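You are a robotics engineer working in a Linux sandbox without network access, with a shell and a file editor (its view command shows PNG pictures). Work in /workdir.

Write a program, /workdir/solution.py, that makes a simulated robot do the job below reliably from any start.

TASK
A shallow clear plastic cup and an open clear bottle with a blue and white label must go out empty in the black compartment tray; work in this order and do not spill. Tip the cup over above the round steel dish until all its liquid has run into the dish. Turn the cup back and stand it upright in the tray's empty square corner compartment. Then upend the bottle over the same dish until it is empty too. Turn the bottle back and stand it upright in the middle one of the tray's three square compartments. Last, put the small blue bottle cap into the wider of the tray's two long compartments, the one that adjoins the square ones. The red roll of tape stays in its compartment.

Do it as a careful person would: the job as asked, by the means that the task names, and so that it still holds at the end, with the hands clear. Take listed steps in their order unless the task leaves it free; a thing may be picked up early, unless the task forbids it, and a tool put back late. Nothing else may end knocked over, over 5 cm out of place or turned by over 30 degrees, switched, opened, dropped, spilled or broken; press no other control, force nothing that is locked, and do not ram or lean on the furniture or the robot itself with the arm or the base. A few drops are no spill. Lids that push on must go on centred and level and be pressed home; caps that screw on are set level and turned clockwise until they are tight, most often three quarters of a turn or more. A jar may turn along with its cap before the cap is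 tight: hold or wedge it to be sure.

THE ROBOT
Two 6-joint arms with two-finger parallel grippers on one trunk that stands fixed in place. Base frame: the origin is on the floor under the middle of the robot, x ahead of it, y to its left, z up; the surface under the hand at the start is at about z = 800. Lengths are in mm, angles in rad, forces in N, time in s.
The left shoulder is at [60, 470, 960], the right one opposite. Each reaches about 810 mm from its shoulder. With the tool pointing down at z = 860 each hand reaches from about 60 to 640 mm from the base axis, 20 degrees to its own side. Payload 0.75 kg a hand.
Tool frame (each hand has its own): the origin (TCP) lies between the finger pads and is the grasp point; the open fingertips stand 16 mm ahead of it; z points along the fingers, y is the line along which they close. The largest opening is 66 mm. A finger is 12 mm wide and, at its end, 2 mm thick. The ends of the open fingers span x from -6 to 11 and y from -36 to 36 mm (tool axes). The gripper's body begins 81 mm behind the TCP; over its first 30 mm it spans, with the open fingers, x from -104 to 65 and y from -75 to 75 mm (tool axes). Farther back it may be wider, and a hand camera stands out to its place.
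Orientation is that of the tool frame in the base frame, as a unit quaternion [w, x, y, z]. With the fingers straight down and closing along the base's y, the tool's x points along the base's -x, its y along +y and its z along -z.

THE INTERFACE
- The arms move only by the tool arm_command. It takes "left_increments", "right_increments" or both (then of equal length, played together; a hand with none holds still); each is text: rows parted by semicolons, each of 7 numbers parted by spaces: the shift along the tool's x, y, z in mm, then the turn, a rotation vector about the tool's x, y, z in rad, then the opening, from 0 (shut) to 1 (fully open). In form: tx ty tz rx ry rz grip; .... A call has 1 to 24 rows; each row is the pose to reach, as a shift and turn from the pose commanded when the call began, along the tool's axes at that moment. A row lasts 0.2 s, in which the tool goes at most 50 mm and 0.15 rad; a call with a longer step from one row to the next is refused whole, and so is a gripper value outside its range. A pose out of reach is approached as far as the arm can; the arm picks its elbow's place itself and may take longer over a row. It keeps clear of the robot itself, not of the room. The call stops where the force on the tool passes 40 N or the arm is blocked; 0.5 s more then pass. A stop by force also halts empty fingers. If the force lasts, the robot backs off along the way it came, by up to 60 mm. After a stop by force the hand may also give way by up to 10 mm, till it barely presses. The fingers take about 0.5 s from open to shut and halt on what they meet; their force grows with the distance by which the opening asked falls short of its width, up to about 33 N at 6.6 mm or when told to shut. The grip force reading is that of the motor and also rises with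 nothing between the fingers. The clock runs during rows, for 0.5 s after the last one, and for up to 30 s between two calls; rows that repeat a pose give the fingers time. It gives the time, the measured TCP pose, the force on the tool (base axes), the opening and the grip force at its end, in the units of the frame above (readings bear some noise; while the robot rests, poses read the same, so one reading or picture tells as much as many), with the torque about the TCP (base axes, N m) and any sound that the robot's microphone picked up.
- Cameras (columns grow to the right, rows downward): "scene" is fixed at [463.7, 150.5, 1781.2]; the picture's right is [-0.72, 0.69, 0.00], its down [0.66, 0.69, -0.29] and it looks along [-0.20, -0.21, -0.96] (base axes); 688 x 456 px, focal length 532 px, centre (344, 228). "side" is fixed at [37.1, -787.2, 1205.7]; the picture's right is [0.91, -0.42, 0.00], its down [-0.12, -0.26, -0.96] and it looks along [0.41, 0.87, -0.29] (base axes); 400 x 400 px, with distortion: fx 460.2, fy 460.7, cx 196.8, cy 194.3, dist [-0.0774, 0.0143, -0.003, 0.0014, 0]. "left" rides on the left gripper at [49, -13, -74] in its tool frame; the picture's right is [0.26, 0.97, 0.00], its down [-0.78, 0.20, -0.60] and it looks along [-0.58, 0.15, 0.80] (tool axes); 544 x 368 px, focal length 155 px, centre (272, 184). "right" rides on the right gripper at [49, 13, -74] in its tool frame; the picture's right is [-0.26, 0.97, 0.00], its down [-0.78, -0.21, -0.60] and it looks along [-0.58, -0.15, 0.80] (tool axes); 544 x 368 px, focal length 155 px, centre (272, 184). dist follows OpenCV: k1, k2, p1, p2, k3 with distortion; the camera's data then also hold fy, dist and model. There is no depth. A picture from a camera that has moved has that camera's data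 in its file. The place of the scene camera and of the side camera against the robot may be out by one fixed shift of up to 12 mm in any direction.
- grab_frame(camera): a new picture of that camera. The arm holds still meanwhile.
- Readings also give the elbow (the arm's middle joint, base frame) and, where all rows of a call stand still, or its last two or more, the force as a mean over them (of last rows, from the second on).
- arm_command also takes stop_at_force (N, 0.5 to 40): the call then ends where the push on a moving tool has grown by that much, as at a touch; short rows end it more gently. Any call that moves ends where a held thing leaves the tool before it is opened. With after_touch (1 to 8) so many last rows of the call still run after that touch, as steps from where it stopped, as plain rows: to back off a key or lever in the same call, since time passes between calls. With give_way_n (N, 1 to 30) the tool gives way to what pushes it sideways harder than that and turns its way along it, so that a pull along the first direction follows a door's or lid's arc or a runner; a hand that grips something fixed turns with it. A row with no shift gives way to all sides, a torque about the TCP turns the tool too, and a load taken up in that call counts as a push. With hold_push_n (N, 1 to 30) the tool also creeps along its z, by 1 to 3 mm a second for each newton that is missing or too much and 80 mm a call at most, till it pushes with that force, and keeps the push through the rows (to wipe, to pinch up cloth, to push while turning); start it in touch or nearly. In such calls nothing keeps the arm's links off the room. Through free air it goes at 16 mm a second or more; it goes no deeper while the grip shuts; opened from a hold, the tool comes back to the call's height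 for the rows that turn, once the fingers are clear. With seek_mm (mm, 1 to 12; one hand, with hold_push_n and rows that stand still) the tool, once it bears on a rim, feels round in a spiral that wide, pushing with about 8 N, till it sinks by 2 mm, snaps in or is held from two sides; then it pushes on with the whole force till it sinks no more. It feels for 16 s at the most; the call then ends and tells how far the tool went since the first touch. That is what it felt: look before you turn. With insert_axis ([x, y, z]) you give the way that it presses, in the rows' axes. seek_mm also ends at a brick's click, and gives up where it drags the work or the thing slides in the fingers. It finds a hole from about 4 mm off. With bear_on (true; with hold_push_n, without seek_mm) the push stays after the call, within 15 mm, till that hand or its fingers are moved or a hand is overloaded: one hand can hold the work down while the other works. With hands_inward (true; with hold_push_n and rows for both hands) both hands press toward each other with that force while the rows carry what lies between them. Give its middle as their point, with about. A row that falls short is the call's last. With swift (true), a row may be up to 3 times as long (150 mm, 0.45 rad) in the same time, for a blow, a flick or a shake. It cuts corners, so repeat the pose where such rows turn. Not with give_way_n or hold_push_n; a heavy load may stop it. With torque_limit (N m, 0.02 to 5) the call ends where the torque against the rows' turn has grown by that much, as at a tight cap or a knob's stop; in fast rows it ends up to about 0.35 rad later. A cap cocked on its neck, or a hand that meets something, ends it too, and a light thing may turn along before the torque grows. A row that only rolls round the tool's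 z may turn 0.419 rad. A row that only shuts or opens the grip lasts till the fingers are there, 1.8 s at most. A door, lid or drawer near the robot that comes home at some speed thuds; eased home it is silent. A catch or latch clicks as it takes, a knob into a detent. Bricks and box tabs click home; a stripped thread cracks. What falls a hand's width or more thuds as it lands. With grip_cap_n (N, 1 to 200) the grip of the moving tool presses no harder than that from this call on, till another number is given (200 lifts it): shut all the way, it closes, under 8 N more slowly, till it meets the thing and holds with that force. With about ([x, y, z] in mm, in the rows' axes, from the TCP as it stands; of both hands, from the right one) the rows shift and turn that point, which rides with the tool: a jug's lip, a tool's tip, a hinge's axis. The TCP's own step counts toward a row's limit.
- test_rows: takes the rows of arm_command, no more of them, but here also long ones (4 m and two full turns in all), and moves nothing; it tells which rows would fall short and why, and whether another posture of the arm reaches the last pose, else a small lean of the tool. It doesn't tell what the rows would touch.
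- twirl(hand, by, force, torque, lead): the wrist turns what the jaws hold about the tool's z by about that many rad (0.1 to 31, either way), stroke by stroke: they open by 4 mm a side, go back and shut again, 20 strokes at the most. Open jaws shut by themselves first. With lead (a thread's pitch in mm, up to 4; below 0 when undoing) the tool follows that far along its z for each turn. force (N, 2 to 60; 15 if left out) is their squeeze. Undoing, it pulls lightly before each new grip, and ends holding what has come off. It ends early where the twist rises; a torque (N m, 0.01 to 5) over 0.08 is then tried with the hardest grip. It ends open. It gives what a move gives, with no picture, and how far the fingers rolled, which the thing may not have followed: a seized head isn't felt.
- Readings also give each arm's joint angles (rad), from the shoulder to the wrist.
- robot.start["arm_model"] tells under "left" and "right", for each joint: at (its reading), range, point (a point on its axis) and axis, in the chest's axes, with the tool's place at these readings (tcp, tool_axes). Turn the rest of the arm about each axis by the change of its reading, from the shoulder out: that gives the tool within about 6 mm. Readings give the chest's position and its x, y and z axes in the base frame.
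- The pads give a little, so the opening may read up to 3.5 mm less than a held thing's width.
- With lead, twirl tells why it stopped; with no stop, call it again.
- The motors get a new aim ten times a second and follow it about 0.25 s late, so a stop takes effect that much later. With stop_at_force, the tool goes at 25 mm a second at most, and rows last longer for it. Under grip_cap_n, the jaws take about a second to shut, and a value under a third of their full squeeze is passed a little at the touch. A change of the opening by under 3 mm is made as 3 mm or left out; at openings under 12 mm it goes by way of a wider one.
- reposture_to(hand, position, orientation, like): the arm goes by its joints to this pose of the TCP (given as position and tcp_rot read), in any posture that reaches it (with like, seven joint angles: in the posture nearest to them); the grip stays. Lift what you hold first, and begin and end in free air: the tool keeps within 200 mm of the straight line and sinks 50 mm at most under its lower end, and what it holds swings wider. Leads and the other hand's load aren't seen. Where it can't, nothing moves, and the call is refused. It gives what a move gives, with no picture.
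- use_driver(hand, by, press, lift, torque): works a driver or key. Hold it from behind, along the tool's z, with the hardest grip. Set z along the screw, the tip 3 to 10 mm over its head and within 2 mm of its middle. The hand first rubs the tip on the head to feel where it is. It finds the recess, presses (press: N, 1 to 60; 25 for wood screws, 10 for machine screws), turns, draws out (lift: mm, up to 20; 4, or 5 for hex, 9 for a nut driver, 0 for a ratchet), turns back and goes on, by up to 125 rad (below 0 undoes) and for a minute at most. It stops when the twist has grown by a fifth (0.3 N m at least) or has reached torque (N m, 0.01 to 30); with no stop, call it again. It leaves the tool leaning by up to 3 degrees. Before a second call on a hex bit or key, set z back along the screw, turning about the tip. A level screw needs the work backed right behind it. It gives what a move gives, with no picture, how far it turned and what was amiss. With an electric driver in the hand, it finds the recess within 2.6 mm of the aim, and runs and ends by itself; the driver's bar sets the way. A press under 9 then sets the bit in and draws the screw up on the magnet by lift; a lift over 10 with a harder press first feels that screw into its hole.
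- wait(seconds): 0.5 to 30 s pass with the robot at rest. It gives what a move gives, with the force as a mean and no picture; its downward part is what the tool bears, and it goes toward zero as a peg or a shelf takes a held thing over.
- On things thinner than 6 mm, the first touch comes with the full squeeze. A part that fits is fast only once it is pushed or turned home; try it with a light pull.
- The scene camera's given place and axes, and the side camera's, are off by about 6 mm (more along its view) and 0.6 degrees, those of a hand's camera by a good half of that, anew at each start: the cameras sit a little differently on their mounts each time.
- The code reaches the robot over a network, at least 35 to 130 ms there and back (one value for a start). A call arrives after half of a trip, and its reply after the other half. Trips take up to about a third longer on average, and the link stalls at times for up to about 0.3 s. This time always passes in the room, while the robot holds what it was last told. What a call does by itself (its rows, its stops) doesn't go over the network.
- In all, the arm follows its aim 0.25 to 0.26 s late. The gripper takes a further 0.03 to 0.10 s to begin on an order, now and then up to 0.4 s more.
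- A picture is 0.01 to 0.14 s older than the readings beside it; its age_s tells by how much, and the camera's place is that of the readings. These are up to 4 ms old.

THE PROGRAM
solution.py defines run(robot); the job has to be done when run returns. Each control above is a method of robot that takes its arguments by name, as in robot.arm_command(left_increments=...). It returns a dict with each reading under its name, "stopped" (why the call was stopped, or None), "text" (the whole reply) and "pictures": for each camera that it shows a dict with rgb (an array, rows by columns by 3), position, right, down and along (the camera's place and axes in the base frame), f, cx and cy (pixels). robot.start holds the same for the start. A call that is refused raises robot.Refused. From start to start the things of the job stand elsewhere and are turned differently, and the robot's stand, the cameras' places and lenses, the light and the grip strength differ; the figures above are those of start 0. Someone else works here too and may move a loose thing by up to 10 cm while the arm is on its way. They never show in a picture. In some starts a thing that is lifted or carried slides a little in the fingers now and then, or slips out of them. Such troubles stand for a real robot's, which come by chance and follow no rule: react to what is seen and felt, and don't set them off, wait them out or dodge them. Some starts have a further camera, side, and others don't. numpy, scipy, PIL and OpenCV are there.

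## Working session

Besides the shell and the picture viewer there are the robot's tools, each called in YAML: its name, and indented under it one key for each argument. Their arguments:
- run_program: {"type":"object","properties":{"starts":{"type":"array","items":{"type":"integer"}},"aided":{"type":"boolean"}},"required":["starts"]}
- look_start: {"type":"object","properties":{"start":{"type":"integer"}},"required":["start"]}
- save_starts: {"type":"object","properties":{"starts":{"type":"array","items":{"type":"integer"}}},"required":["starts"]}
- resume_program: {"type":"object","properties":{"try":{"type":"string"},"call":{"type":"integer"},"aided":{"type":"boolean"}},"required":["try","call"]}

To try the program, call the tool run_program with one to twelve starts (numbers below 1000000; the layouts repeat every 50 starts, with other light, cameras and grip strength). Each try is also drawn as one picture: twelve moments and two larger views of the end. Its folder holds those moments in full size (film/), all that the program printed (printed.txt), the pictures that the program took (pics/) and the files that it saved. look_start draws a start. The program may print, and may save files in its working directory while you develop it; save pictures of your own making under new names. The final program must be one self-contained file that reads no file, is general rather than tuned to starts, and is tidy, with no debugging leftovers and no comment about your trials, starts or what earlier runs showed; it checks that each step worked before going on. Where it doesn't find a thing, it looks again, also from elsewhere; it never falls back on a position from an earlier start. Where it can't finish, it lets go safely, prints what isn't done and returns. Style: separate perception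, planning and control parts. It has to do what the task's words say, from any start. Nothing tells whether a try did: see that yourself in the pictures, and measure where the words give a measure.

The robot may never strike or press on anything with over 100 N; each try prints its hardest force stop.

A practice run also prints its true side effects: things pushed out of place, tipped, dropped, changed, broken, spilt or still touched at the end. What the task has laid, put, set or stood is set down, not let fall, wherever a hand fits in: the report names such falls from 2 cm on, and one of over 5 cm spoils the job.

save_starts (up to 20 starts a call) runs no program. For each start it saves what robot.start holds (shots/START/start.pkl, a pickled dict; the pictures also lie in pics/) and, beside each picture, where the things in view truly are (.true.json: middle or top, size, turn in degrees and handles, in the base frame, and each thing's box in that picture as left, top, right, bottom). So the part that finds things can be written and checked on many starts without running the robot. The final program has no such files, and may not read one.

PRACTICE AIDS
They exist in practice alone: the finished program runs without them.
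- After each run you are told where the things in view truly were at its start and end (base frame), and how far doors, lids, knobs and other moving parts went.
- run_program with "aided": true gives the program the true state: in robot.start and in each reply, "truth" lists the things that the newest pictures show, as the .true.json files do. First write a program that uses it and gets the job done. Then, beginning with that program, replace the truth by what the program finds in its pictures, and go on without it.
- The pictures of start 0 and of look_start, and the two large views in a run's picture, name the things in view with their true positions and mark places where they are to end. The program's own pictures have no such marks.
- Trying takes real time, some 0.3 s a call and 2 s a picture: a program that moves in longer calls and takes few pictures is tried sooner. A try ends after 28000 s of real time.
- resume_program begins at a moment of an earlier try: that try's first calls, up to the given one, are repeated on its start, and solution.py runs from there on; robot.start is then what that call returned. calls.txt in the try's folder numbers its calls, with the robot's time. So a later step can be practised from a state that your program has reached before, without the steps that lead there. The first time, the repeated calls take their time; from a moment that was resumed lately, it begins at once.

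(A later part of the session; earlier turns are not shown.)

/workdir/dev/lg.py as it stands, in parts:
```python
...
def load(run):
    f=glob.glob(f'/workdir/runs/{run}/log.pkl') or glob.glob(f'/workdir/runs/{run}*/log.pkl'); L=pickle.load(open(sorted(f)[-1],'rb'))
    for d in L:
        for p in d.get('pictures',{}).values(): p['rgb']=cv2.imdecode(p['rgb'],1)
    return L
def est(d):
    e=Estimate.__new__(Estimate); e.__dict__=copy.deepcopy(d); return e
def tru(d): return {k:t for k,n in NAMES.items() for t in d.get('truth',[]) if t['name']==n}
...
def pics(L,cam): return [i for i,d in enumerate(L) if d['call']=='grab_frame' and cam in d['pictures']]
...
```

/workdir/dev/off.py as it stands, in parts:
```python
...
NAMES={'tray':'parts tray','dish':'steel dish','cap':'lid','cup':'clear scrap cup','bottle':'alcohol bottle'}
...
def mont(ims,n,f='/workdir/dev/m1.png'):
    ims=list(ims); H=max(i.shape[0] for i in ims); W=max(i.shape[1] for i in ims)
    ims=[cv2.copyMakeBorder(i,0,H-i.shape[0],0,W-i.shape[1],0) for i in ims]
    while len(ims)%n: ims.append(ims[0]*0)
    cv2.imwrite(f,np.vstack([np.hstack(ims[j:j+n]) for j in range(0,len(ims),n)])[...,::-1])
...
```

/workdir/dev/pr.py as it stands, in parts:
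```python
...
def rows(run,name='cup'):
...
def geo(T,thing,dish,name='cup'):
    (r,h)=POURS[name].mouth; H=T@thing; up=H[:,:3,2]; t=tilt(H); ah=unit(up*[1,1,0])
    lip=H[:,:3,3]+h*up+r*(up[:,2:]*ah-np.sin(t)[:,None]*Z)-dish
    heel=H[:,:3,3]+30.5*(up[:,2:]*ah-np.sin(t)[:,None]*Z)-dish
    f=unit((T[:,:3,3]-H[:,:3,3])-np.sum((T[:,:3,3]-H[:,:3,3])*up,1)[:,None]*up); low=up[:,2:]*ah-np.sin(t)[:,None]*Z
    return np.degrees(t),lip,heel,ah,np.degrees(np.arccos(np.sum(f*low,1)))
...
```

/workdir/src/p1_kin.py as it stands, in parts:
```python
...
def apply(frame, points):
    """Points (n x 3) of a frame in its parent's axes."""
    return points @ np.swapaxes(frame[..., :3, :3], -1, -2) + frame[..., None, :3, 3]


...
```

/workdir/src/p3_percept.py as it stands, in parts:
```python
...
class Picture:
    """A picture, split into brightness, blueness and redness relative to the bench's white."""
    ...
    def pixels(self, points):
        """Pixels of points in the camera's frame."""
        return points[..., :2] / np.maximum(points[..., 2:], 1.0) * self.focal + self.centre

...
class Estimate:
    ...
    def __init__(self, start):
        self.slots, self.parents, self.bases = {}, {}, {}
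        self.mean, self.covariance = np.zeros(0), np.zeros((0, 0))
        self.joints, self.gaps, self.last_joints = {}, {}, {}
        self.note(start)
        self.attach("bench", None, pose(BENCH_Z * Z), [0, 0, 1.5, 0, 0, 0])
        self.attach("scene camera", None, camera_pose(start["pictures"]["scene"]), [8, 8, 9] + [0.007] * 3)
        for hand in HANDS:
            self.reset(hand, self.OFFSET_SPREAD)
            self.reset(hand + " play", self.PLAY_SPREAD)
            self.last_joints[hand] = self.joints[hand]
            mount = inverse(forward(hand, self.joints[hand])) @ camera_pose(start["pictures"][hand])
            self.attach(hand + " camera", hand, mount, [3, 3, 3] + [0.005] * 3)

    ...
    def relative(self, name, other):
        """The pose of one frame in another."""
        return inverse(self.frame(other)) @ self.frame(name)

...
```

```bash
cd /workdir/dev; export OMP_NUM_THREADS=1 OPENBLAS_NUM_THREADS=1; python - <<'E'
from pr import *
for run in ('016_start8','015_start8'):
    L=load(run)
    for i in range(28,47):
        d=L[i]
        if d['call']=='arm_command':
            print(i,d['t'],len(d['kw']['left_increments'].split(';')),d['left_finger_gap'],d['left_joint angles'],[(t['centre'],t.get('tilt')) for t in d['truth'] if t['name']==NAMES['cup']])
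    T,thing,dish,hand=rows(run); t,lip,heel,ah,fa=geo(T,thing,dish); print(t.round())
print([t for t in L[0]['truth'] if t['name']==NAMES['cup']])
E
```

```text
30 53.1 6 2.9 [0.948, 0.468, 0.0, 1.733, -0.576, 1.367, 2.016] [([330.0, 265.0, 850.0], 3)]
33 61.0 24 2.7 [1.089, 0.206, 0.0, 1.843, -0.693, 0.963, 1.239] [([360.0, 181.0, 917.0], 0)]
34 66.3 23 2.7 [1.203, 0.332, 0.0, 1.868, -0.56, 0.389, 0.611] [([317.0, 32.0, 864.0], 5)]
38 70.8 12 2.7 [1.155, 0.328, 0.0, 1.817, -0.417, 0.358, 0.979] [([321.0, 24.0, 873.0], 25)]
39 76.4 24 2.7 [0.998, 0.253, 0.0, 2.103, -0.232, -0.239, 1.531] [([335.0, 36.0, 877.0], 67)]
40 80.7 18 2.7 [0.763, 0.485, 0.0, 2.347, -0.436, -1.286, 2.224] [([339.0, 66.0, 886.0], 114)]
41 84.4 15 2.7 [0.763, 0.485, 0.0, 2.347, -0.436, -1.286, 2.227] [([339.0, 66.0, 886.0], 114)]
44 90.9 24 2.7 [1.044, 0.262, 0.0, 1.995, -0.164, -0.037, 1.29] [([332.0, 25.0, 881.0], 56)]
45 96.3 24 2.7 [1.199, 0.326, 0.0, 1.861, -0.529, 0.394, 0.63] [([317.0, 31.0, 867.0], 8)]
46 97.7 3 2.3 [1.204, 0.326, 0.0, 1.874, -0.564, 0.391, 0.607] [([317.0, 32.0, 864.0], 8)]
[  8.   8.  10.  11.  14.  17.  19.  22.  24.  25.  25.  25.  27.  28.  29.  31.  32.  34.  35.  37.  39.  42.  44.  46.  48.  50.  51.  53.  54.  55.  57.  58.  60.  62.  65.  68.  71.  75.  79.
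  82.  86.  89.  92.  95.  98. 100. 102. 104. 106. 108. 110. 111. 113. 113. 114. 114. 114. 114. 114. 114. 114. 114. 114. 114. 114. 114. 114. 114. 114.]
31 42.8 6 2.7 [0.944, 0.468, 0.0, 1.73, -0.581, 1.363, 2.009] [([333.0, 264.0, 850.0], 3)]
34 50.7 24 2.7 [1.068, 0.122, 0.0, 1.995, -0.735, 0.953, 1.372] [([345.0, 226.0, 909.0], 4)]
35 56.2 24 2.7 [1.176, 0.236, 0.0, 1.972, -0.38, 0.321, 0.346] [([305.0, 49.0, 875.0], 5)]
36 57.5 3 2.7 [1.175, 0.288, 0.0, 1.941, -0.405, 0.302, 0.37] [([311.0, 39.0, 864.0], 5)]
40 61.7 11 2.3 [1.145, 0.311, 0.0, 1.827, -0.264, 0.382, 0.714] [([316.0, 29.0, 872.0], 23)]
41 67.2 24 2.3 [0.974, 0.23, 0.0, 2.103, -0.119, -0.202, 1.787] [([341.0, 40.0, 884.0], 76)]
42 71.3 17 2.3 [0.857, 0.387, 0.0, 2.393, -0.185, -1.087, 2.477] [([340.0, 67.0, 891.0], 112)]
43 75.0 15 2.3 [0.857, 0.386, 0.0, 2.393, -0.185, -1.087, 2.478] [([340.0, 67.0, 891.0], 112)]
46 81.5 24 2.3 [1.04, 0.271, 0.0, 1.92, -0.258, 0.138, 1.527] [([335.0, 31.0, 879.0], 55)]
[  6.   6.   8.  10.  12.  15.  17.  19.  20.  21.  21.  23.  24.  24.  26.  26.  28.  30.  32.  34.  36.  38.  41.  43.  46.  49.  53.  56.  59.  62.  65.  68.  71.  74.  78.  81.  83.  87.  90.
  93.  96.  99. 101. 103. 106. 107. 109. 110. 112. 113. 115. 115. 116. 116. 116. 116. 116. 116. 116. 116. 116. 116. 116. 116. 116. 116. 116.]
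[{'name': 'clear scrap cup', 'centre': [330.0, 266.0, 816.0], 'size': [79.0, 77.0, 33.0], 'yaw': -23.0, 'tilt': 0, 'foot_top_z': [800.0, 833.0]}]
```

resume_program:
  try: "016_start8"
  call: 24

```text
start 8: the program ran to its end; ended at 76 s after 0 calls; force stops 0; side effects: scrap cup tipped; scrap cup is still touched; picture: runs/018_start8/film.png
truly, at the start (base frame, mm): clear scrap cup middle [330.0, 266.0, 816.0], turned -23.0 degrees; steel dish middle [339.0, 56.0, 818.0], turned 139.0 degrees; tray top [347.0, -106.0, 804.0], turned -90.0 degrees; alcohol bottle middle [463.0, 181.0, 874.0], turned -155.0 degrees; tray top [347.0, -180.0, 804.0], turned -90.0 degrees; lid middle [490.0, 60.0, 808.0], turned -90.0 degrees; tray top [406.0, -180.0, 804.0], turned -90.0 degrees; parts tray middle [385.0, -180.0, 817.0], turned -90.0 degrees; insulating tape middle [347.0, -254.0, 813.0], turned -90.0 degrees; blue battery plug middle [585.0, -29.0, 804.0], turned 0.0 degrees; flight battery middle [585.0, 100.0, 814.0], turned -90.0 degrees; red lead of the blue battery middle [596.0, 25.0, 804.0]; black lead of the blue battery middle [606.0, 25.0, 803.0]
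truly, at the end (base frame, mm): clear scrap cup middle [335.0, 36.0, 877.0], turned -51.0 degrees; steel dish middle [339.0, 56.0, 818.0], turned 139.0 degrees; tray top [347.0, -106.0, 804.0], turned -90.0 degrees; alcohol bottle middle [463.0, 181.0, 874.0], turned -155.0 degrees; tray top [347.0, -180.0, 804.0], turned -90.0 degrees; lid middle [490.0, 60.0, 808.0], turned -90.0 degrees; tray top [406.0, -180.0, 804.0], turned -90.0 degrees; parts tray middle [385.0, -180.0, 817.0], turned -90.0 degrees; flight battery middle [585.0, 100.0, 814.0], turned -90.0 degrees; blue battery plug middle [585.0, -29.0, 804.0], turned 0.0 degrees; red lead of the blue battery middle [596.0, 25.0, 804.0]; black lead of the blue battery middle [606.0, 25.0, 803.0]; insulating tape middle [347.0, -254.0, 813.0], turned -90.0 degrees; tail tricopter motor middle [627.0, -483.0, 866.0], turned to -0.0 degrees (shut 0.0, open 360.0); clockwise spare propeller middle [390.0, -660.0, 803.0], turned -78.0 degrees; anticlockwise spare propeller middle [330.0, -660.0, 803.0], turned -96.0 degrees
truly, parts that move: tail tricopter motor turns from 0 (shut) to 360 (open) degrees: -0 at the start, -0 to -0 on the way, -0 at the end; beeper switch slides from 0 (shut) to 10 (open) mm: 0 at the start, 0 to 0 on the way, 0 at the end; throttle stick turns from -26 (shut) to 26 (open) degrees: -26 at the start, -26 to -26 on the way, -26 at the end; arming switch slides from 0 (shut) to 10 (open) mm: 0 at the start, 0 to 0 on the way, 0 at the end; pitch stick turns from -26 (shut) to 26 (open) degrees: 0 at the start, 0 to 0 on the way, 0 at the end; radio power switch slides from 0 (shut) to 10 (open) mm: 0 at the start, 0 to 0 on the way, 0 at the end
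```

resume_program:
  try: "016_start8"
  call: 25

```text
start 8: the program ran to its end; ended at 81 s after 0 calls; force stops 0; side effects: scrap cup tipped; scrap cup is still touched; picture: runs/019_start8/film.png
truly, at the start (base frame, mm): clear scrap cup middle [330.0, 266.0, 816.0], turned -23.0 degrees; steel dish middle [339.0, 56.0, 818.0], turned 139.0 degrees; tray top [347.0, -106.0, 804.0], turned -90.0 degrees; alcohol bottle middle [463.0, 181.0, 874.0], turned -155.0 degrees; tray top [347.0, -180.0, 804.0], turned -90.0 degrees; lid middle [490.0, 60.0, 808.0], turned -90.0 degrees; tray top [406.0, -180.0, 804.0], turned -90.0 degrees; parts tray middle [385.0, -180.0, 817.0], turned -90.0 degrees; insulating tape middle [347.0, -254.0, 813.0], turned -90.0 degrees; blue battery plug middle [585.0, -29.0, 804.0], turned 0.0 degrees; flight battery middle [585.0, 100.0, 814.0], turned -90.0 degrees; red lead of the blue battery middle [596.0, 25.0, 804.0]; black lead of the blue battery middle [606.0, 25.0, 803.0]
truly, at the end (base frame, mm): clear scrap cup middle [340.0, 66.0, 887.0], turned 28.0 degrees; steel dish middle [339.0, 56.0, 818.0], turned 139.0 degrees; tray top [347.0, -106.0, 804.0], turned -90.0 degrees; alcohol bottle middle [463.0, 181.0, 874.0], turned -155.0 degrees; tray top [347.0, -180.0, 804.0], turned -90.0 degrees; lid middle [490.0, 60.0, 808.0], turned -90.0 degrees; tray top [406.0, -180.0, 804.0], turned -90.0 degrees; flight battery middle [585.0, 100.0, 814.0], turned -90.0 degrees; red lead of the blue battery middle [596.0, 25.0, 804.0]; blue battery plug middle [585.0, -29.0, 804.0], turned 0.0 degrees; black lead of the blue battery middle [606.0, 25.0, 803.0]; parts tray middle [385.0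, -180.0, 817.0], turned -90.0 degrees; arming switch middle [579.0, 320.0, 840.0], slid to 0.0 (shut 0.0, open 10.0); pitch stick middle [623.0, 317.0, 851.0], turned to 0.0 degrees (shut -26.0, open 26.0); insulating tape middle [347.0, -254.0, 813.0], turned -90.0 degrees; tail tricopter motor middle [627.0, -483.0, 866.0], turned to -0.0 degrees (shut 0.0, open 360.0)
truly, parts that move: tail tricopter motor turns from 0 (shut) to 360 (open) degrees: -0 at the start, -0 to -0 on the way, -0 at the end; arming switch slides from 0 (shut) to 10 (open) mm: 0 at the start, 0 to 0 on the way, 0 at the end; pitch stick turns from -26 (shut) to 26 (open) degrees: 0 at the start, 0 to 0 on the way, 0 at the end
```

resume_program:
  try: "016_start8"
  call: 27

```text
start 8: the program ran to its end; ended at 85 s after 0 calls; force stops 0; side effects: scrap cup tipped; scrap cup is still touched; something was spilt; picture: runs/020_start8/film.png
truly, at the start (base frame, mm): clear scrap cup middle [330.0, 266.0, 816.0], turned -23.0 degrees; steel dish middle [339.0, 56.0, 818.0], turned 139.0 degrees; tray top [347.0, -106.0, 804.0], turned -90.0 degrees; alcohol bottle middle [463.0, 181.0, 874.0], turned -155.0 degrees; tray top [347.0, -180.0, 804.0], turned -90.0 degrees; lid middle [490.0, 60.0, 808.0], turned -90.0 degrees; tray top [406.0, -180.0, 804.0], turned -90.0 degrees; parts tray middle [385.0, -180.0, 817.0], turned -90.0 degrees; insulating tape middle [347.0, -254.0, 813.0], turned -90.0 degrees; blue battery plug middle [585.0, -29.0, 804.0], turned 0.0 degrees; flight battery middle [585.0, 100.0, 814.0], turned -90.0 degrees; red lead of the blue battery middle [596.0, 25.0, 804.0]; black lead of the blue battery middle [606.0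, 25.0, 803.0]
truly, at the end (base frame, mm): clear scrap cup middle [339.0, 66.0, 886.0], turned 26.0 degrees; steel dish middle [339.0, 56.0, 818.0], turned 139.0 degrees; tray top [347.0, -106.0, 804.0], turned -90.0 degrees; alcohol bottle middle [463.0, 181.0, 874.0], turned -155.0 degrees; tray top [347.0, -180.0, 804.0], turned -90.0 degrees; lid middle [490.0, 60.0, 808.0], turned -90.0 degrees; tray top [406.0, -180.0, 804.0], turned -90.0 degrees; flight battery middle [585.0, 100.0, 814.0], turned -90.0 degrees; red lead of the blue battery middle [596.0, 25.0, 804.0]; blue battery plug middle [585.0, -29.0, 804.0], turned 0.0 degrees; black lead of the blue battery middle [606.0, 25.0, 803.0]; parts tray middle [385.0, -180.0, 817.0], turned -90.0 degrees; arming switch middle [579.0, 320.0, 840.0], slid to 0.0 (shut 0.0, open 10.0); pitch stick middle [623.0, 317.0, 851.0], turned to 0.0 degrees (shut -26.0, open 26.0); insulating tape middle [347.0, -254.0, 813.0], turned -90.0 degrees; tail tricopter motor middle [627.0, -483.0, 866.0], turned to -0.0 degrees (shut 0.0, open 360.0)
truly, parts that move: tail tricopter motor turns from 0 (shut) to 360 (open) degrees: -0 at the start, -0 to -0 on the way, -0 at the end; arming switch slides from 0 (shut) to 10 (open) mm: 0 at the start, 0 to 0 on the way, 0 at the end; pitch stick turns from -26 (shut) to 26 (open) degrees: 0 at the start, 0 to 0 on the way, 0 at the end
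```

```bash
cd /workdir/dev; ls ../runs/020_start8/film ../runs/019_start8/film; export OMP_NUM_THREADS=1; python - <<'E'
from lg import *
L=load('016_start8'); M=load('015_start8'); print(list(L[0]['pictures']))
ims=[cv2.resize(x['pictures']['left']['rgb'][40:260,150:420],None,fx=3,fy=3,interpolation=cv2.INTER_CUBIC) for x in (L[42],M[44])]
ims+=[cv2.resize(x['pictures']['left']['rgb'][0:220,220:490],None,fx=3,fy=3,interpolation=cv2.INTER_CUBIC) for x in (L[36],L[47])]
mont(ims,2)
E
```

```text
../runs/019_start8/film:
00_71s.png
01_71s.png
02_71s.png
03_76s.png
04_76s.png
05_76s.png
06_76s.png
07_76s.png
08_76s.png
09_81s.png
10_81s.png
11_81s.png

../runs/020_start8/film:
00_71s.png
01_71s.png
02_76s.png
03_76s.png
04_76s.png
05_76s.png
06_84s.png
07_84s.png
08_84s.png
09_84s.png
10_85s.png
11_85s.png
['scene', 'right', 'left', 'side']
```

View /workdir/dev/m1.png

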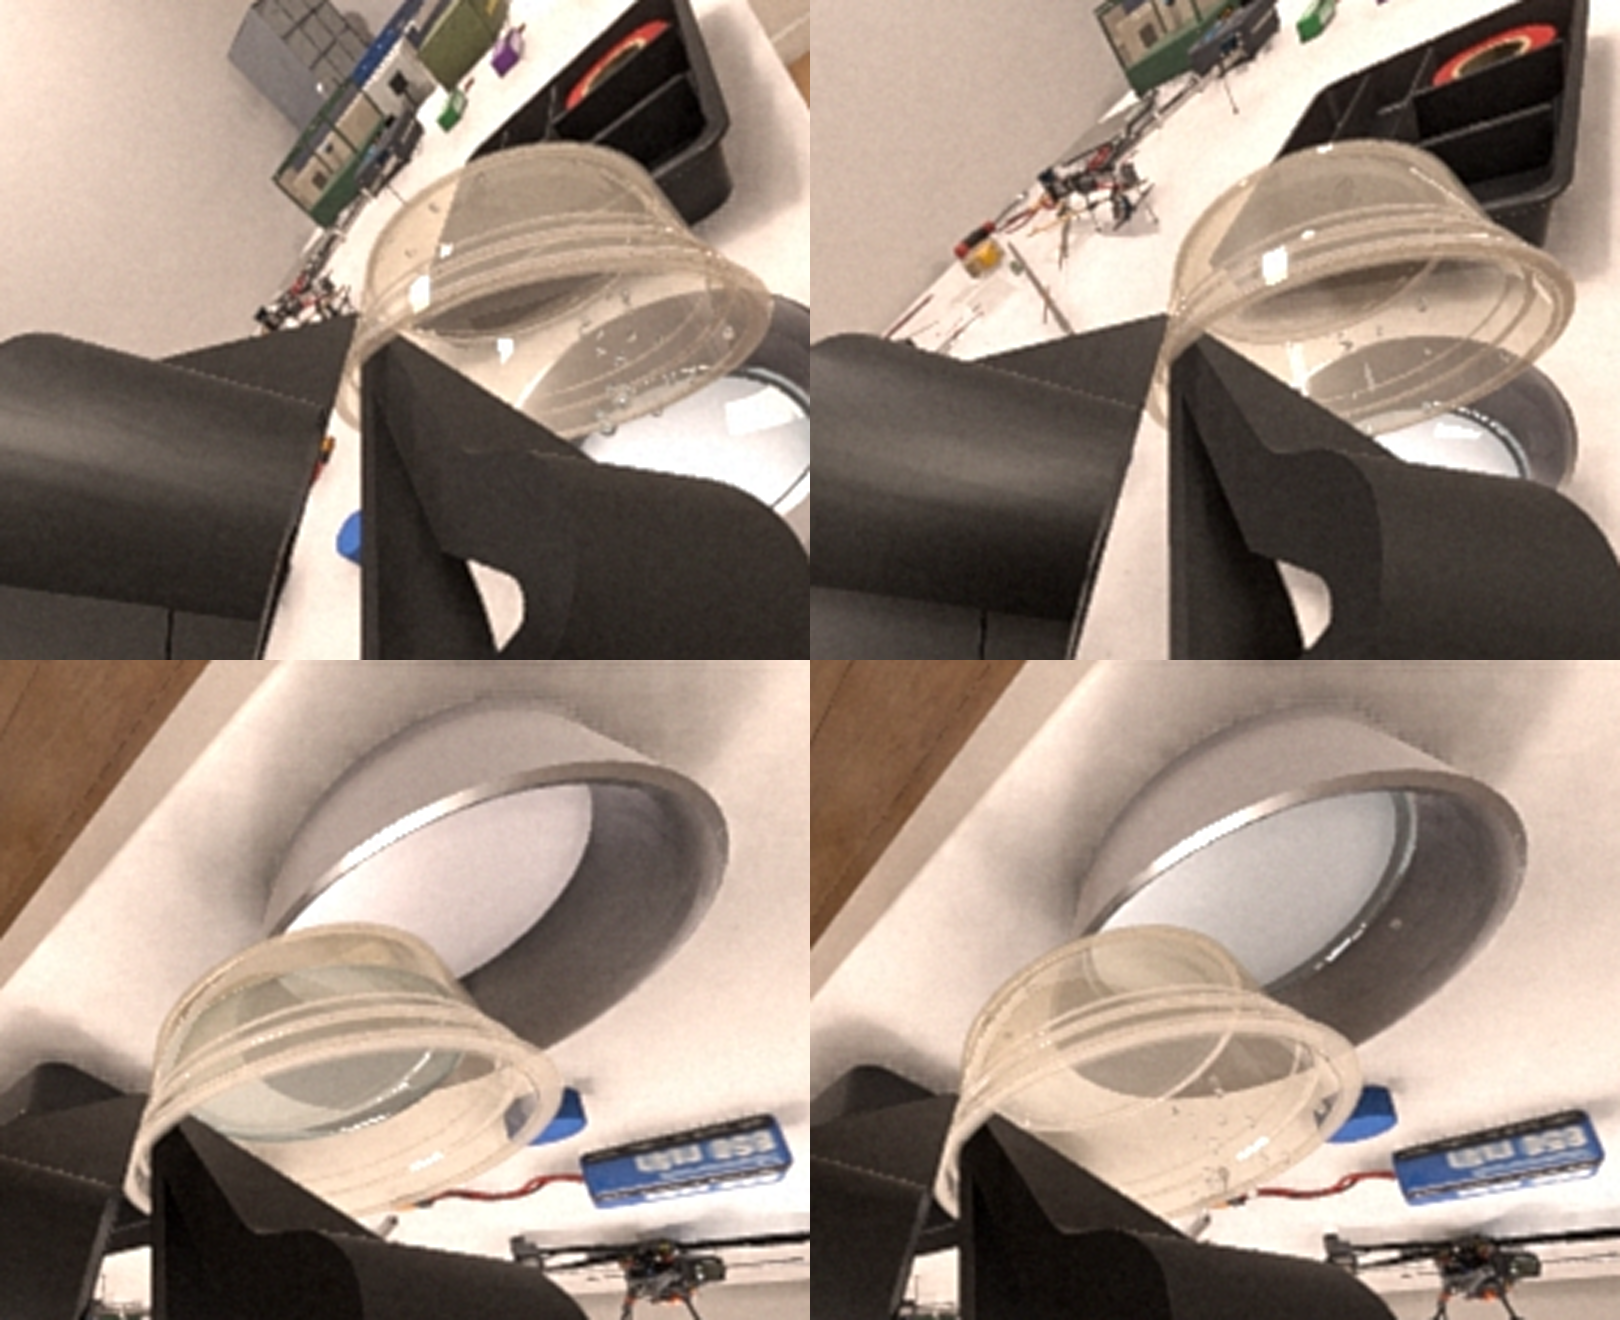

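```bash
cd /workdir; cat > solution.py <<'E'
def run(robot):
    for k in range(3):
        robot.grab_frame(camera="left"); robot.grab_frame(camera="side"); robot.grab_frame(camera="scene")
        robot.wait(seconds=4)
E
```

```text
(no output)
```

resume_program:
  try: "016_start8"
  call: 24

```text
start 8: the program ran to its end; ended at 92 s after 12 calls; force stops 0; side effects: scrap cup tipped; scrap cup is still touched; something was spilt; picture: runs/021_start8/film.png
truly, at the start (base frame, mm): clear scrap cup middle [330.0, 266.0, 816.0], turned -23.0 degrees; steel dish middle [339.0, 56.0, 818.0], turned 139.0 degrees; tray top [347.0, -106.0, 804.0], turned -90.0 degrees; alcohol bottle middle [463.0, 181.0, 874.0], turned -155.0 degrees; tray top [347.0, -180.0, 804.0], turned -90.0 degrees; lid middle [490.0, 60.0, 808.0], turned -90.0 degrees; tray top [406.0, -180.0, 804.0], turned -90.0 degrees; parts tray middle [385.0, -180.0, 817.0], turned -90.0 degrees; insulating tape middle [347.0, -254.0, 813.0], turned -90.0 degrees; blue battery plug middle [585.0, -29.0, 804.0], turned 0.0 degrees; flight battery middle [585.0, 100.0, 814.0], turned -90.0 degrees; red lead of the blue battery middle [596.0, 25.0, 804.0]; black lead of the blue battery middle [606.0, 25.0, 803.0]
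truly, at the end (base frame, mm): clear scrap cup middle [336.0, 37.0, 879.0], turned -51.0 degrees; steel dish middle [339.0, 56.0, 818.0], turned 139.0 degrees; tray top [347.0, -106.0, 804.0], turned -90.0 degrees; alcohol bottle middle [463.0, 181.0, 874.0], turned -155.0 degrees; tray top [347.0, -180.0, 804.0], turned -90.0 degrees; lid middle [490.0, 60.0, 808.0], turned -90.0 degrees; tray top [406.0, -180.0, 804.0], turned -90.0 degrees; parts tray middle [385.0, -180.0, 817.0], turned -90.0 degrees; flight battery middle [585.0, 100.0, 814.0], turned -90.0 degrees; blue battery plug middle [585.0, -29.0, 804.0], turned 0.0 degrees; red lead of the blue battery middle [596.0, 25.0, 804.0]; black lead of the blue battery middle [606.0, 25.0, 803.0]; insulating tape middle [347.0, -254.0, 813.0], turned -90.0 degrees; tail tricopter motor middle [627.0, -483.0, 866.0], turned to -0.0 degrees (shut 0.0, open 360.0); clockwise spare propeller middle [390.0, -660.0, 803.0], turned -78.0 degrees; anticlockwise spare propeller middle [330.0, -660.0, 803.0], turned -96.0 degrees
truly, parts that move: tail tricopter motor turns from 0 (shut) to 360 (open) degrees: -0 at the start, -0 to -0 on the way, -0 at the end
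```

```bash
cd /workdir/dev; ls ../runs/021_start8/pics | head -30 | tr '\n' ' '; export OMP_NUM_THREADS=1; python - <<'E'
from lg import *
fs=sorted(glob.glob('/workdir/runs/021_start8/pics/*.png'))
rd=lambda f: cv2.imread(f)[...,::-1]
l=[f for f in fs if 'left' in f][-3:]; s=[f for f in fs if 'side' in f][-3:]
ims=[cv2.resize(rd(f)[30:250,170:440],None,fx=2.05,fy=2.05,interpolation=cv2.INTER_CUBIC) for f in l]+[cv2.resize(rd(s[0]),None,fx=1.38,fy=1.38)]+[cv2.resize(rd(f)[170:290,105:225],None,fx=4.6,fy=4.6,interpolation=cv2.INTER_CUBIC) for f in (s[0],s[2])]
mont(ims,3)
E
```

```text
035_left.json 035_left.png 036_side.json 036_side.png 037_scene.json 037_scene.png 039_left.json 039_left.png 040_side.json 040_side.png 041_scene.json 041_scene.png 043_left.json 043_left.png 044_side.json 044_side.png 045_scene.json 045_scene.png 
```

View /workdir/dev/m1.png

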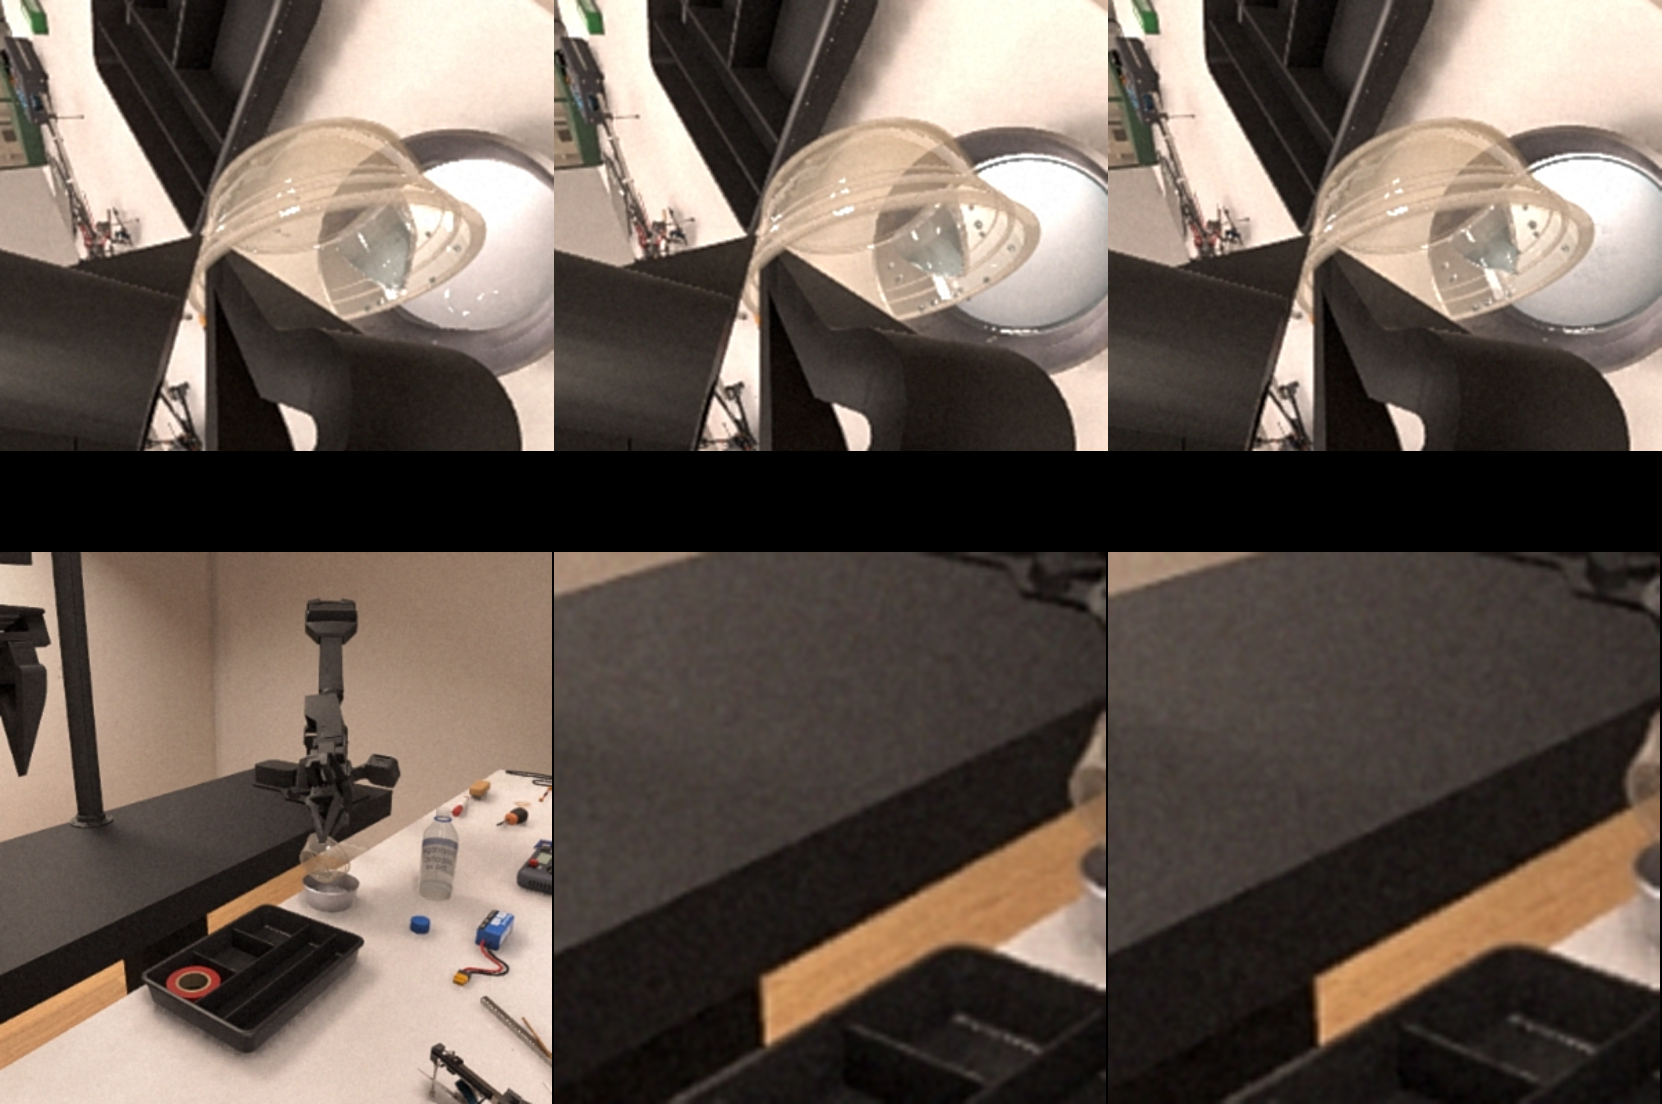

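```bash
cd /workdir/dev; export OMP_NUM_THREADS=1; cat > df.py <<'E'
from lg import *
ims=[]
for run in sys.argv[1:]:
    L=load(run); sc=pics(L,'scene'); g=lambda i: L[i]['pictures']['scene']['rgb'].astype(np.float32).mean(2)
    a=g(sc[0]); b=np.mean([g(i) for i in sc[-4:]],0); e=est(L[sc[-1]]['post']); P=Picture('scene',L[sc[0]]['pictures']['scene'])
    u=P.pixels(apply(e.relative('dish','scene camera'),np.zeros((1,3))))[0].astype(int); d=b/np.median(b/np.maximum(a,1))-a; d-=cv2.medianBlur(d,5)*0+cv2.GaussianBlur(d,(0,0),6)
    im=np.uint8(np.clip(128+7*cv2.GaussianBlur(d,(0,0),.6),0,255))[u[1]-65:u[1]+65,u[0]-65:u[0]+65]
    im=cv2.cvtColor(cv2.resize(im,None,fx=3.2,fy=3.2,interpolation=cv2.INTER_CUBIC),cv2.COLOR_GRAY2RGB); cv2.putText(im,run,(3,16),0,.6,(255,0,0),2); ims.append(im)
mont(ims,4)
E
python df.py 016_start8 016_start3 016_start4 016_start5 012_start124 012_start128 015_start9 012_start133
```

```text
(no output)
```

View /workdir/dev/m1.png

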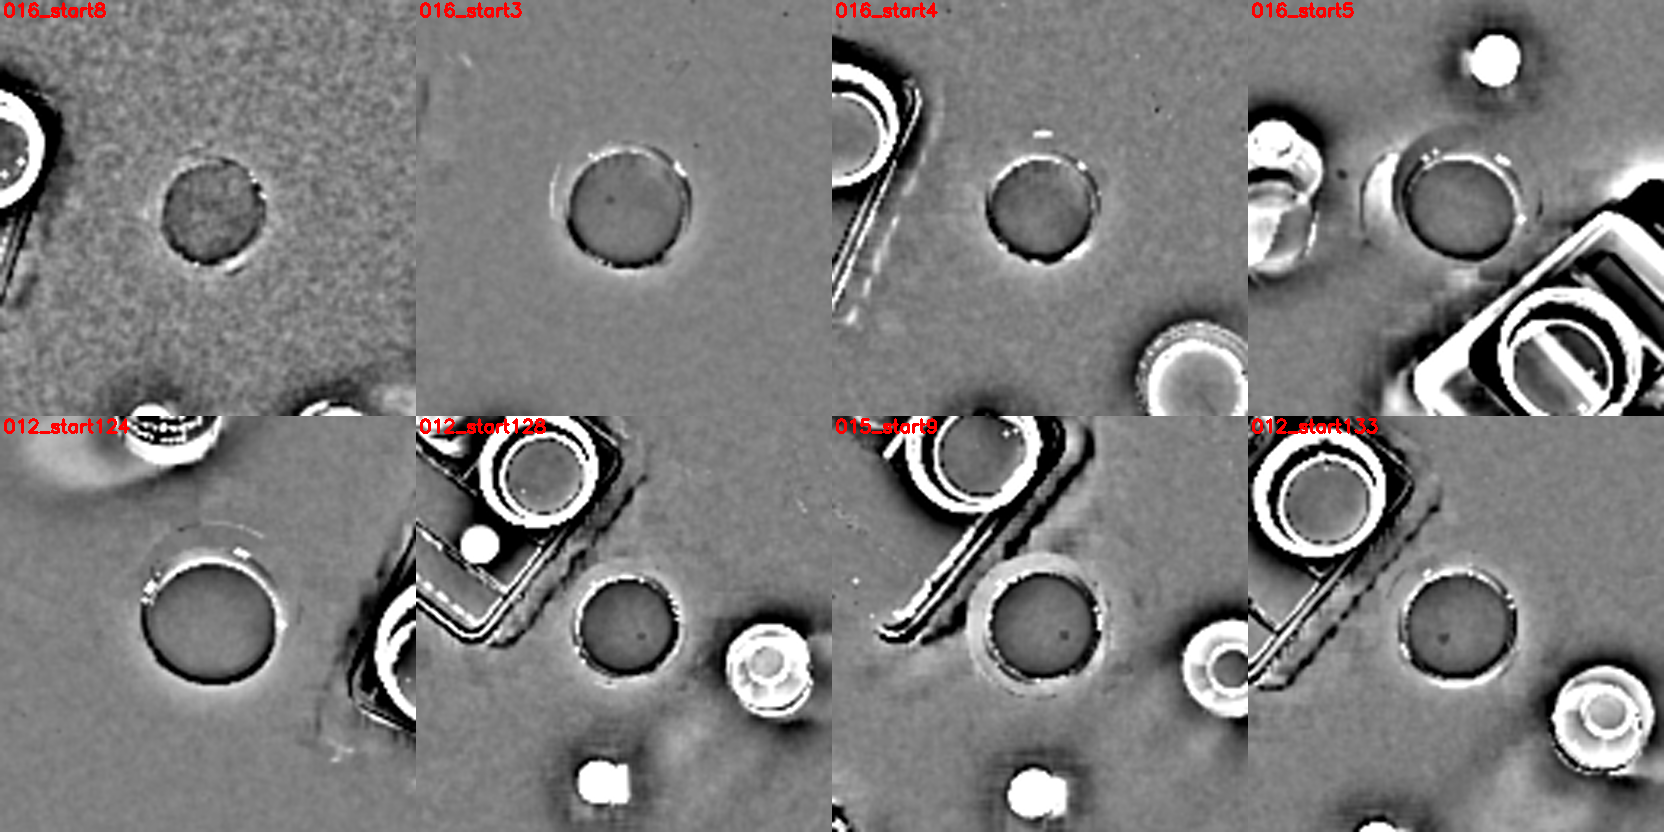

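```bash
cd /workdir/dev; export OMP_NUM_THREADS=1; python - <<'E'
from lg import *
for f in sorted(glob.glob('/workdir/runs/00*/log.pkl')):
    L=pickle.load(open(f,'rb')); o=[]; t=None
    for i,d in enumerate(L):
        T=tru(d) if isinstance(d,dict) and 'truth' in d else {}
        if d['call']=='grab_frame' and 'cup' in T and 20<T['cup']['tilt']<100: o.append('%d%s%d'%(i,list(d['pictures'])[0][:2],T['cup']['tilt']))
    print(f.split('/')[-2],*o)
E
```

```text
003_start0
004_start0
004_start4
004_start6
005_start6
006_start4 33le26 34si26 36le42 37si42 39le59 40si59 42le77 43si77 45le94 46si94
007_start4
008_start0
008_start1
008_start3
009_start2
009_start3
009_start5
009_start6
```

```bash
cd /workdir/dev; export OMP_NUM_THREADS=1; python - <<'E'
from lg import *
L=load('006_start4')
ims=[cv2.resize(L[i]['pictures']['left']['rgb'][20:260,150:450],None,fx=1.85,fy=1.85,interpolation=cv2.INTER_CUBIC) for i in (36,39,42)]
print(L[37]['pictures']['side']['rgb'].shape)
ims+=[cv2.resize(L[i]['pictures']['side']['rgb'][170:290,135:285],None,fx=3.7,fy=3.7,interpolation=cv2.INTER_CUBIC) for i in (37,40,43)]
mont(ims,3)
E
```

```text
(400, 400, 3)
```

View /workdir/dev/m1.png

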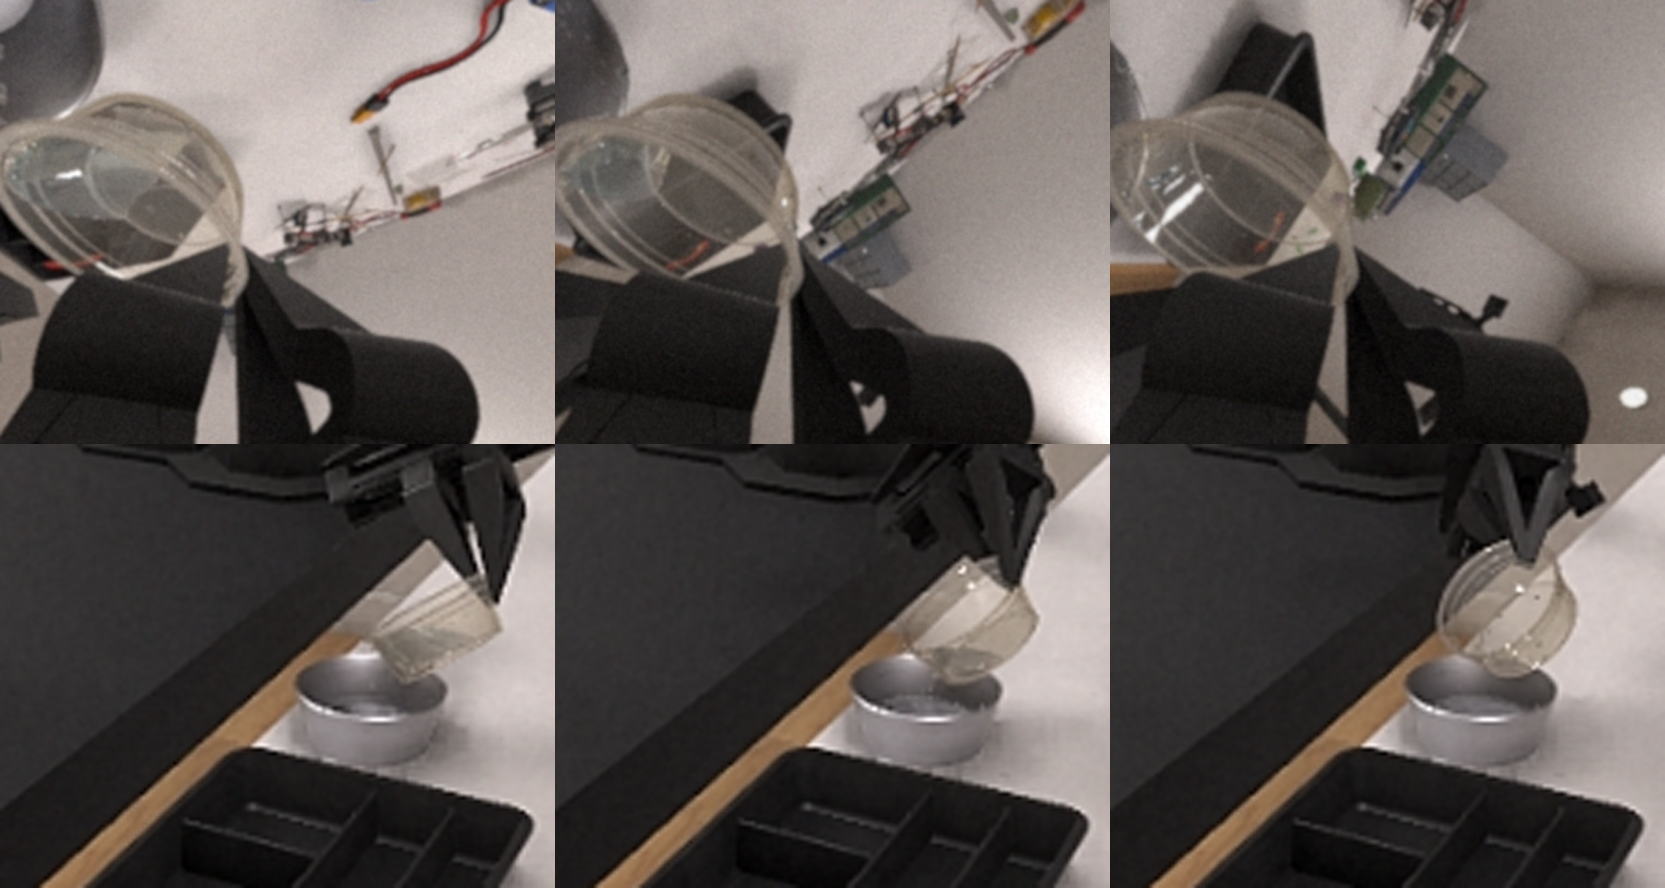

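```bash
cd /workdir; cat > solution.py <<'E'
def run(robot):
    robot.grab_frame(camera="left"); robot.grab_frame(camera="side")
    robot.wait(seconds=25)
    robot.grab_frame(camera="left"); robot.grab_frame(camera="side")
E
```

```text
(no output)
```

resume_program:
  try: "016_start8"
  call: 23

```text
start 8: the program ran to its end; ended at 97 s after 5 calls; force stops 0; side effects: scrap cup is still touched; something was spilt; picture: runs/022_start8/film.png
truly, at the start (base frame, mm): clear scrap cup middle [330.0, 266.0, 816.0], turned -23.0 degrees; steel dish middle [339.0, 56.0, 818.0], turned 139.0 degrees; tray top [347.0, -106.0, 804.0], turned -90.0 degrees; alcohol bottle middle [463.0, 181.0, 874.0], turned -155.0 degrees; tray top [347.0, -180.0, 804.0], turned -90.0 degrees; lid middle [490.0, 60.0, 808.0], turned -90.0 degrees; tray top [406.0, -180.0, 804.0], turned -90.0 degrees; parts tray middle [385.0, -180.0, 817.0], turned -90.0 degrees; insulating tape middle [347.0, -254.0, 813.0], turned -90.0 degrees; blue battery plug middle [585.0, -29.0, 804.0], turned 0.0 degrees; flight battery middle [585.0, 100.0, 814.0], turned -90.0 degrees; red lead of the blue battery middle [596.0, 25.0, 804.0]; black lead of the blue battery middle [606.0, 25.0, 803.0]
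truly, at the end (base frame, mm): clear scrap cup middle [321.0, 25.0, 874.0], turned -108.0 degrees; steel dish middle [339.0, 56.0, 818.0], turned 139.0 degrees; tray top [347.0, -106.0, 804.0], turned -90.0 degrees; alcohol bottle middle [463.0, 181.0, 874.0], turned -155.0 degrees; tray top [347.0, -180.0, 804.0], turned -90.0 degrees; lid middle [490.0, 60.0, 808.0], turned -90.0 degrees; tray top [406.0, -180.0, 804.0], turned -90.0 degrees; parts tray middle [385.0, -180.0, 817.0], turned -90.0 degrees; insulating tape middle [347.0, -254.0, 813.0], turned -90.0 degrees; blue battery plug middle [585.0, -29.0, 804.0], turned 0.0 degrees; flight battery middle [585.0, 100.0, 814.0], turned -90.0 degrees; red lead of the blue battery middle [596.0, 25.0, 804.0]; black lead of the blue battery middle [606.0, 25.0, 803.0]; tail tricopter motor middle [627.0, -483.0, 866.0], turned to -0.0 degrees (shut 0.0, open 360.0); clockwise spare propeller middle [390.0, -660.0, 803.0], turned -78.0 degrees; anticlockwise spare propeller middle [330.0, -660.0, 803.0], turned -96.0 degrees
truly, parts that move: tail tricopter motor turns from 0 (shut) to 360 (open) degrees: -0 at the start, -0 to -0 on the way, -0 at the end; beeper switch slides from 0 (shut) to 10 (open) mm: 0 at the start, 0 to 0 on the way, 0 at the end; throttle stick turns from -26 (shut) to 26 (open) degrees: -26 at the start, -26 to -26 on the way, -26 at the end; arming switch slides from 0 (shut) to 10 (open) mm: 0 at the start, 0 to 0 on the way, 0 at the end; pitch stick turns from -26 (shut) to 26 (open) degrees: 0 at the start, 0 to 0 on the way, 0 at the end; radio power switch slides from 0 (shut) to 10 (open) mm: 0 at the start, 0 to 0 on the way, 0 at the end
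```

```bash
cd /workdir/dev; export OMP_NUM_THREADS=1; python - <<'E'
from lg import *
fs=sorted(glob.glob('/workdir/runs/022_start8/pics/*.png')); rd=lambda f: cv2.imread(f)[...,::-1]
L=load('016_start8')
l=[rd(f) for f in fs if 'left' in f][-2:]; s=[rd(f) for f in fs if 'side' in f][-2:]
l=[L[i]['pictures']['left']['rgb'] for i in (29,31)]+l
ims=[cv2.resize(f[10:230,170:440],None,fx=2.05,fy=2.05,interpolation=cv2.INTER_CUBIC) for f in l]+[cv2.resize(f[180:278,175:295],None,fx=4.6,fy=4.6,interpolation=cv2.INTER_CUBIC) for f in s]
mont(ims,3)
for i in range(20,36):
    d=L[i]
    if d['call']=='arm_command': print(i,d['t'],d['left_position'],d['left_finger_gap'],[(t['centre'],t.get('tilt')) for t in d['truth'] if t['name']==NAMES['cup']])
E
```

```text
Traceback (most recent call last):
  File "<stdin>", line 5, in <module>
KeyError: 'pictures'
```

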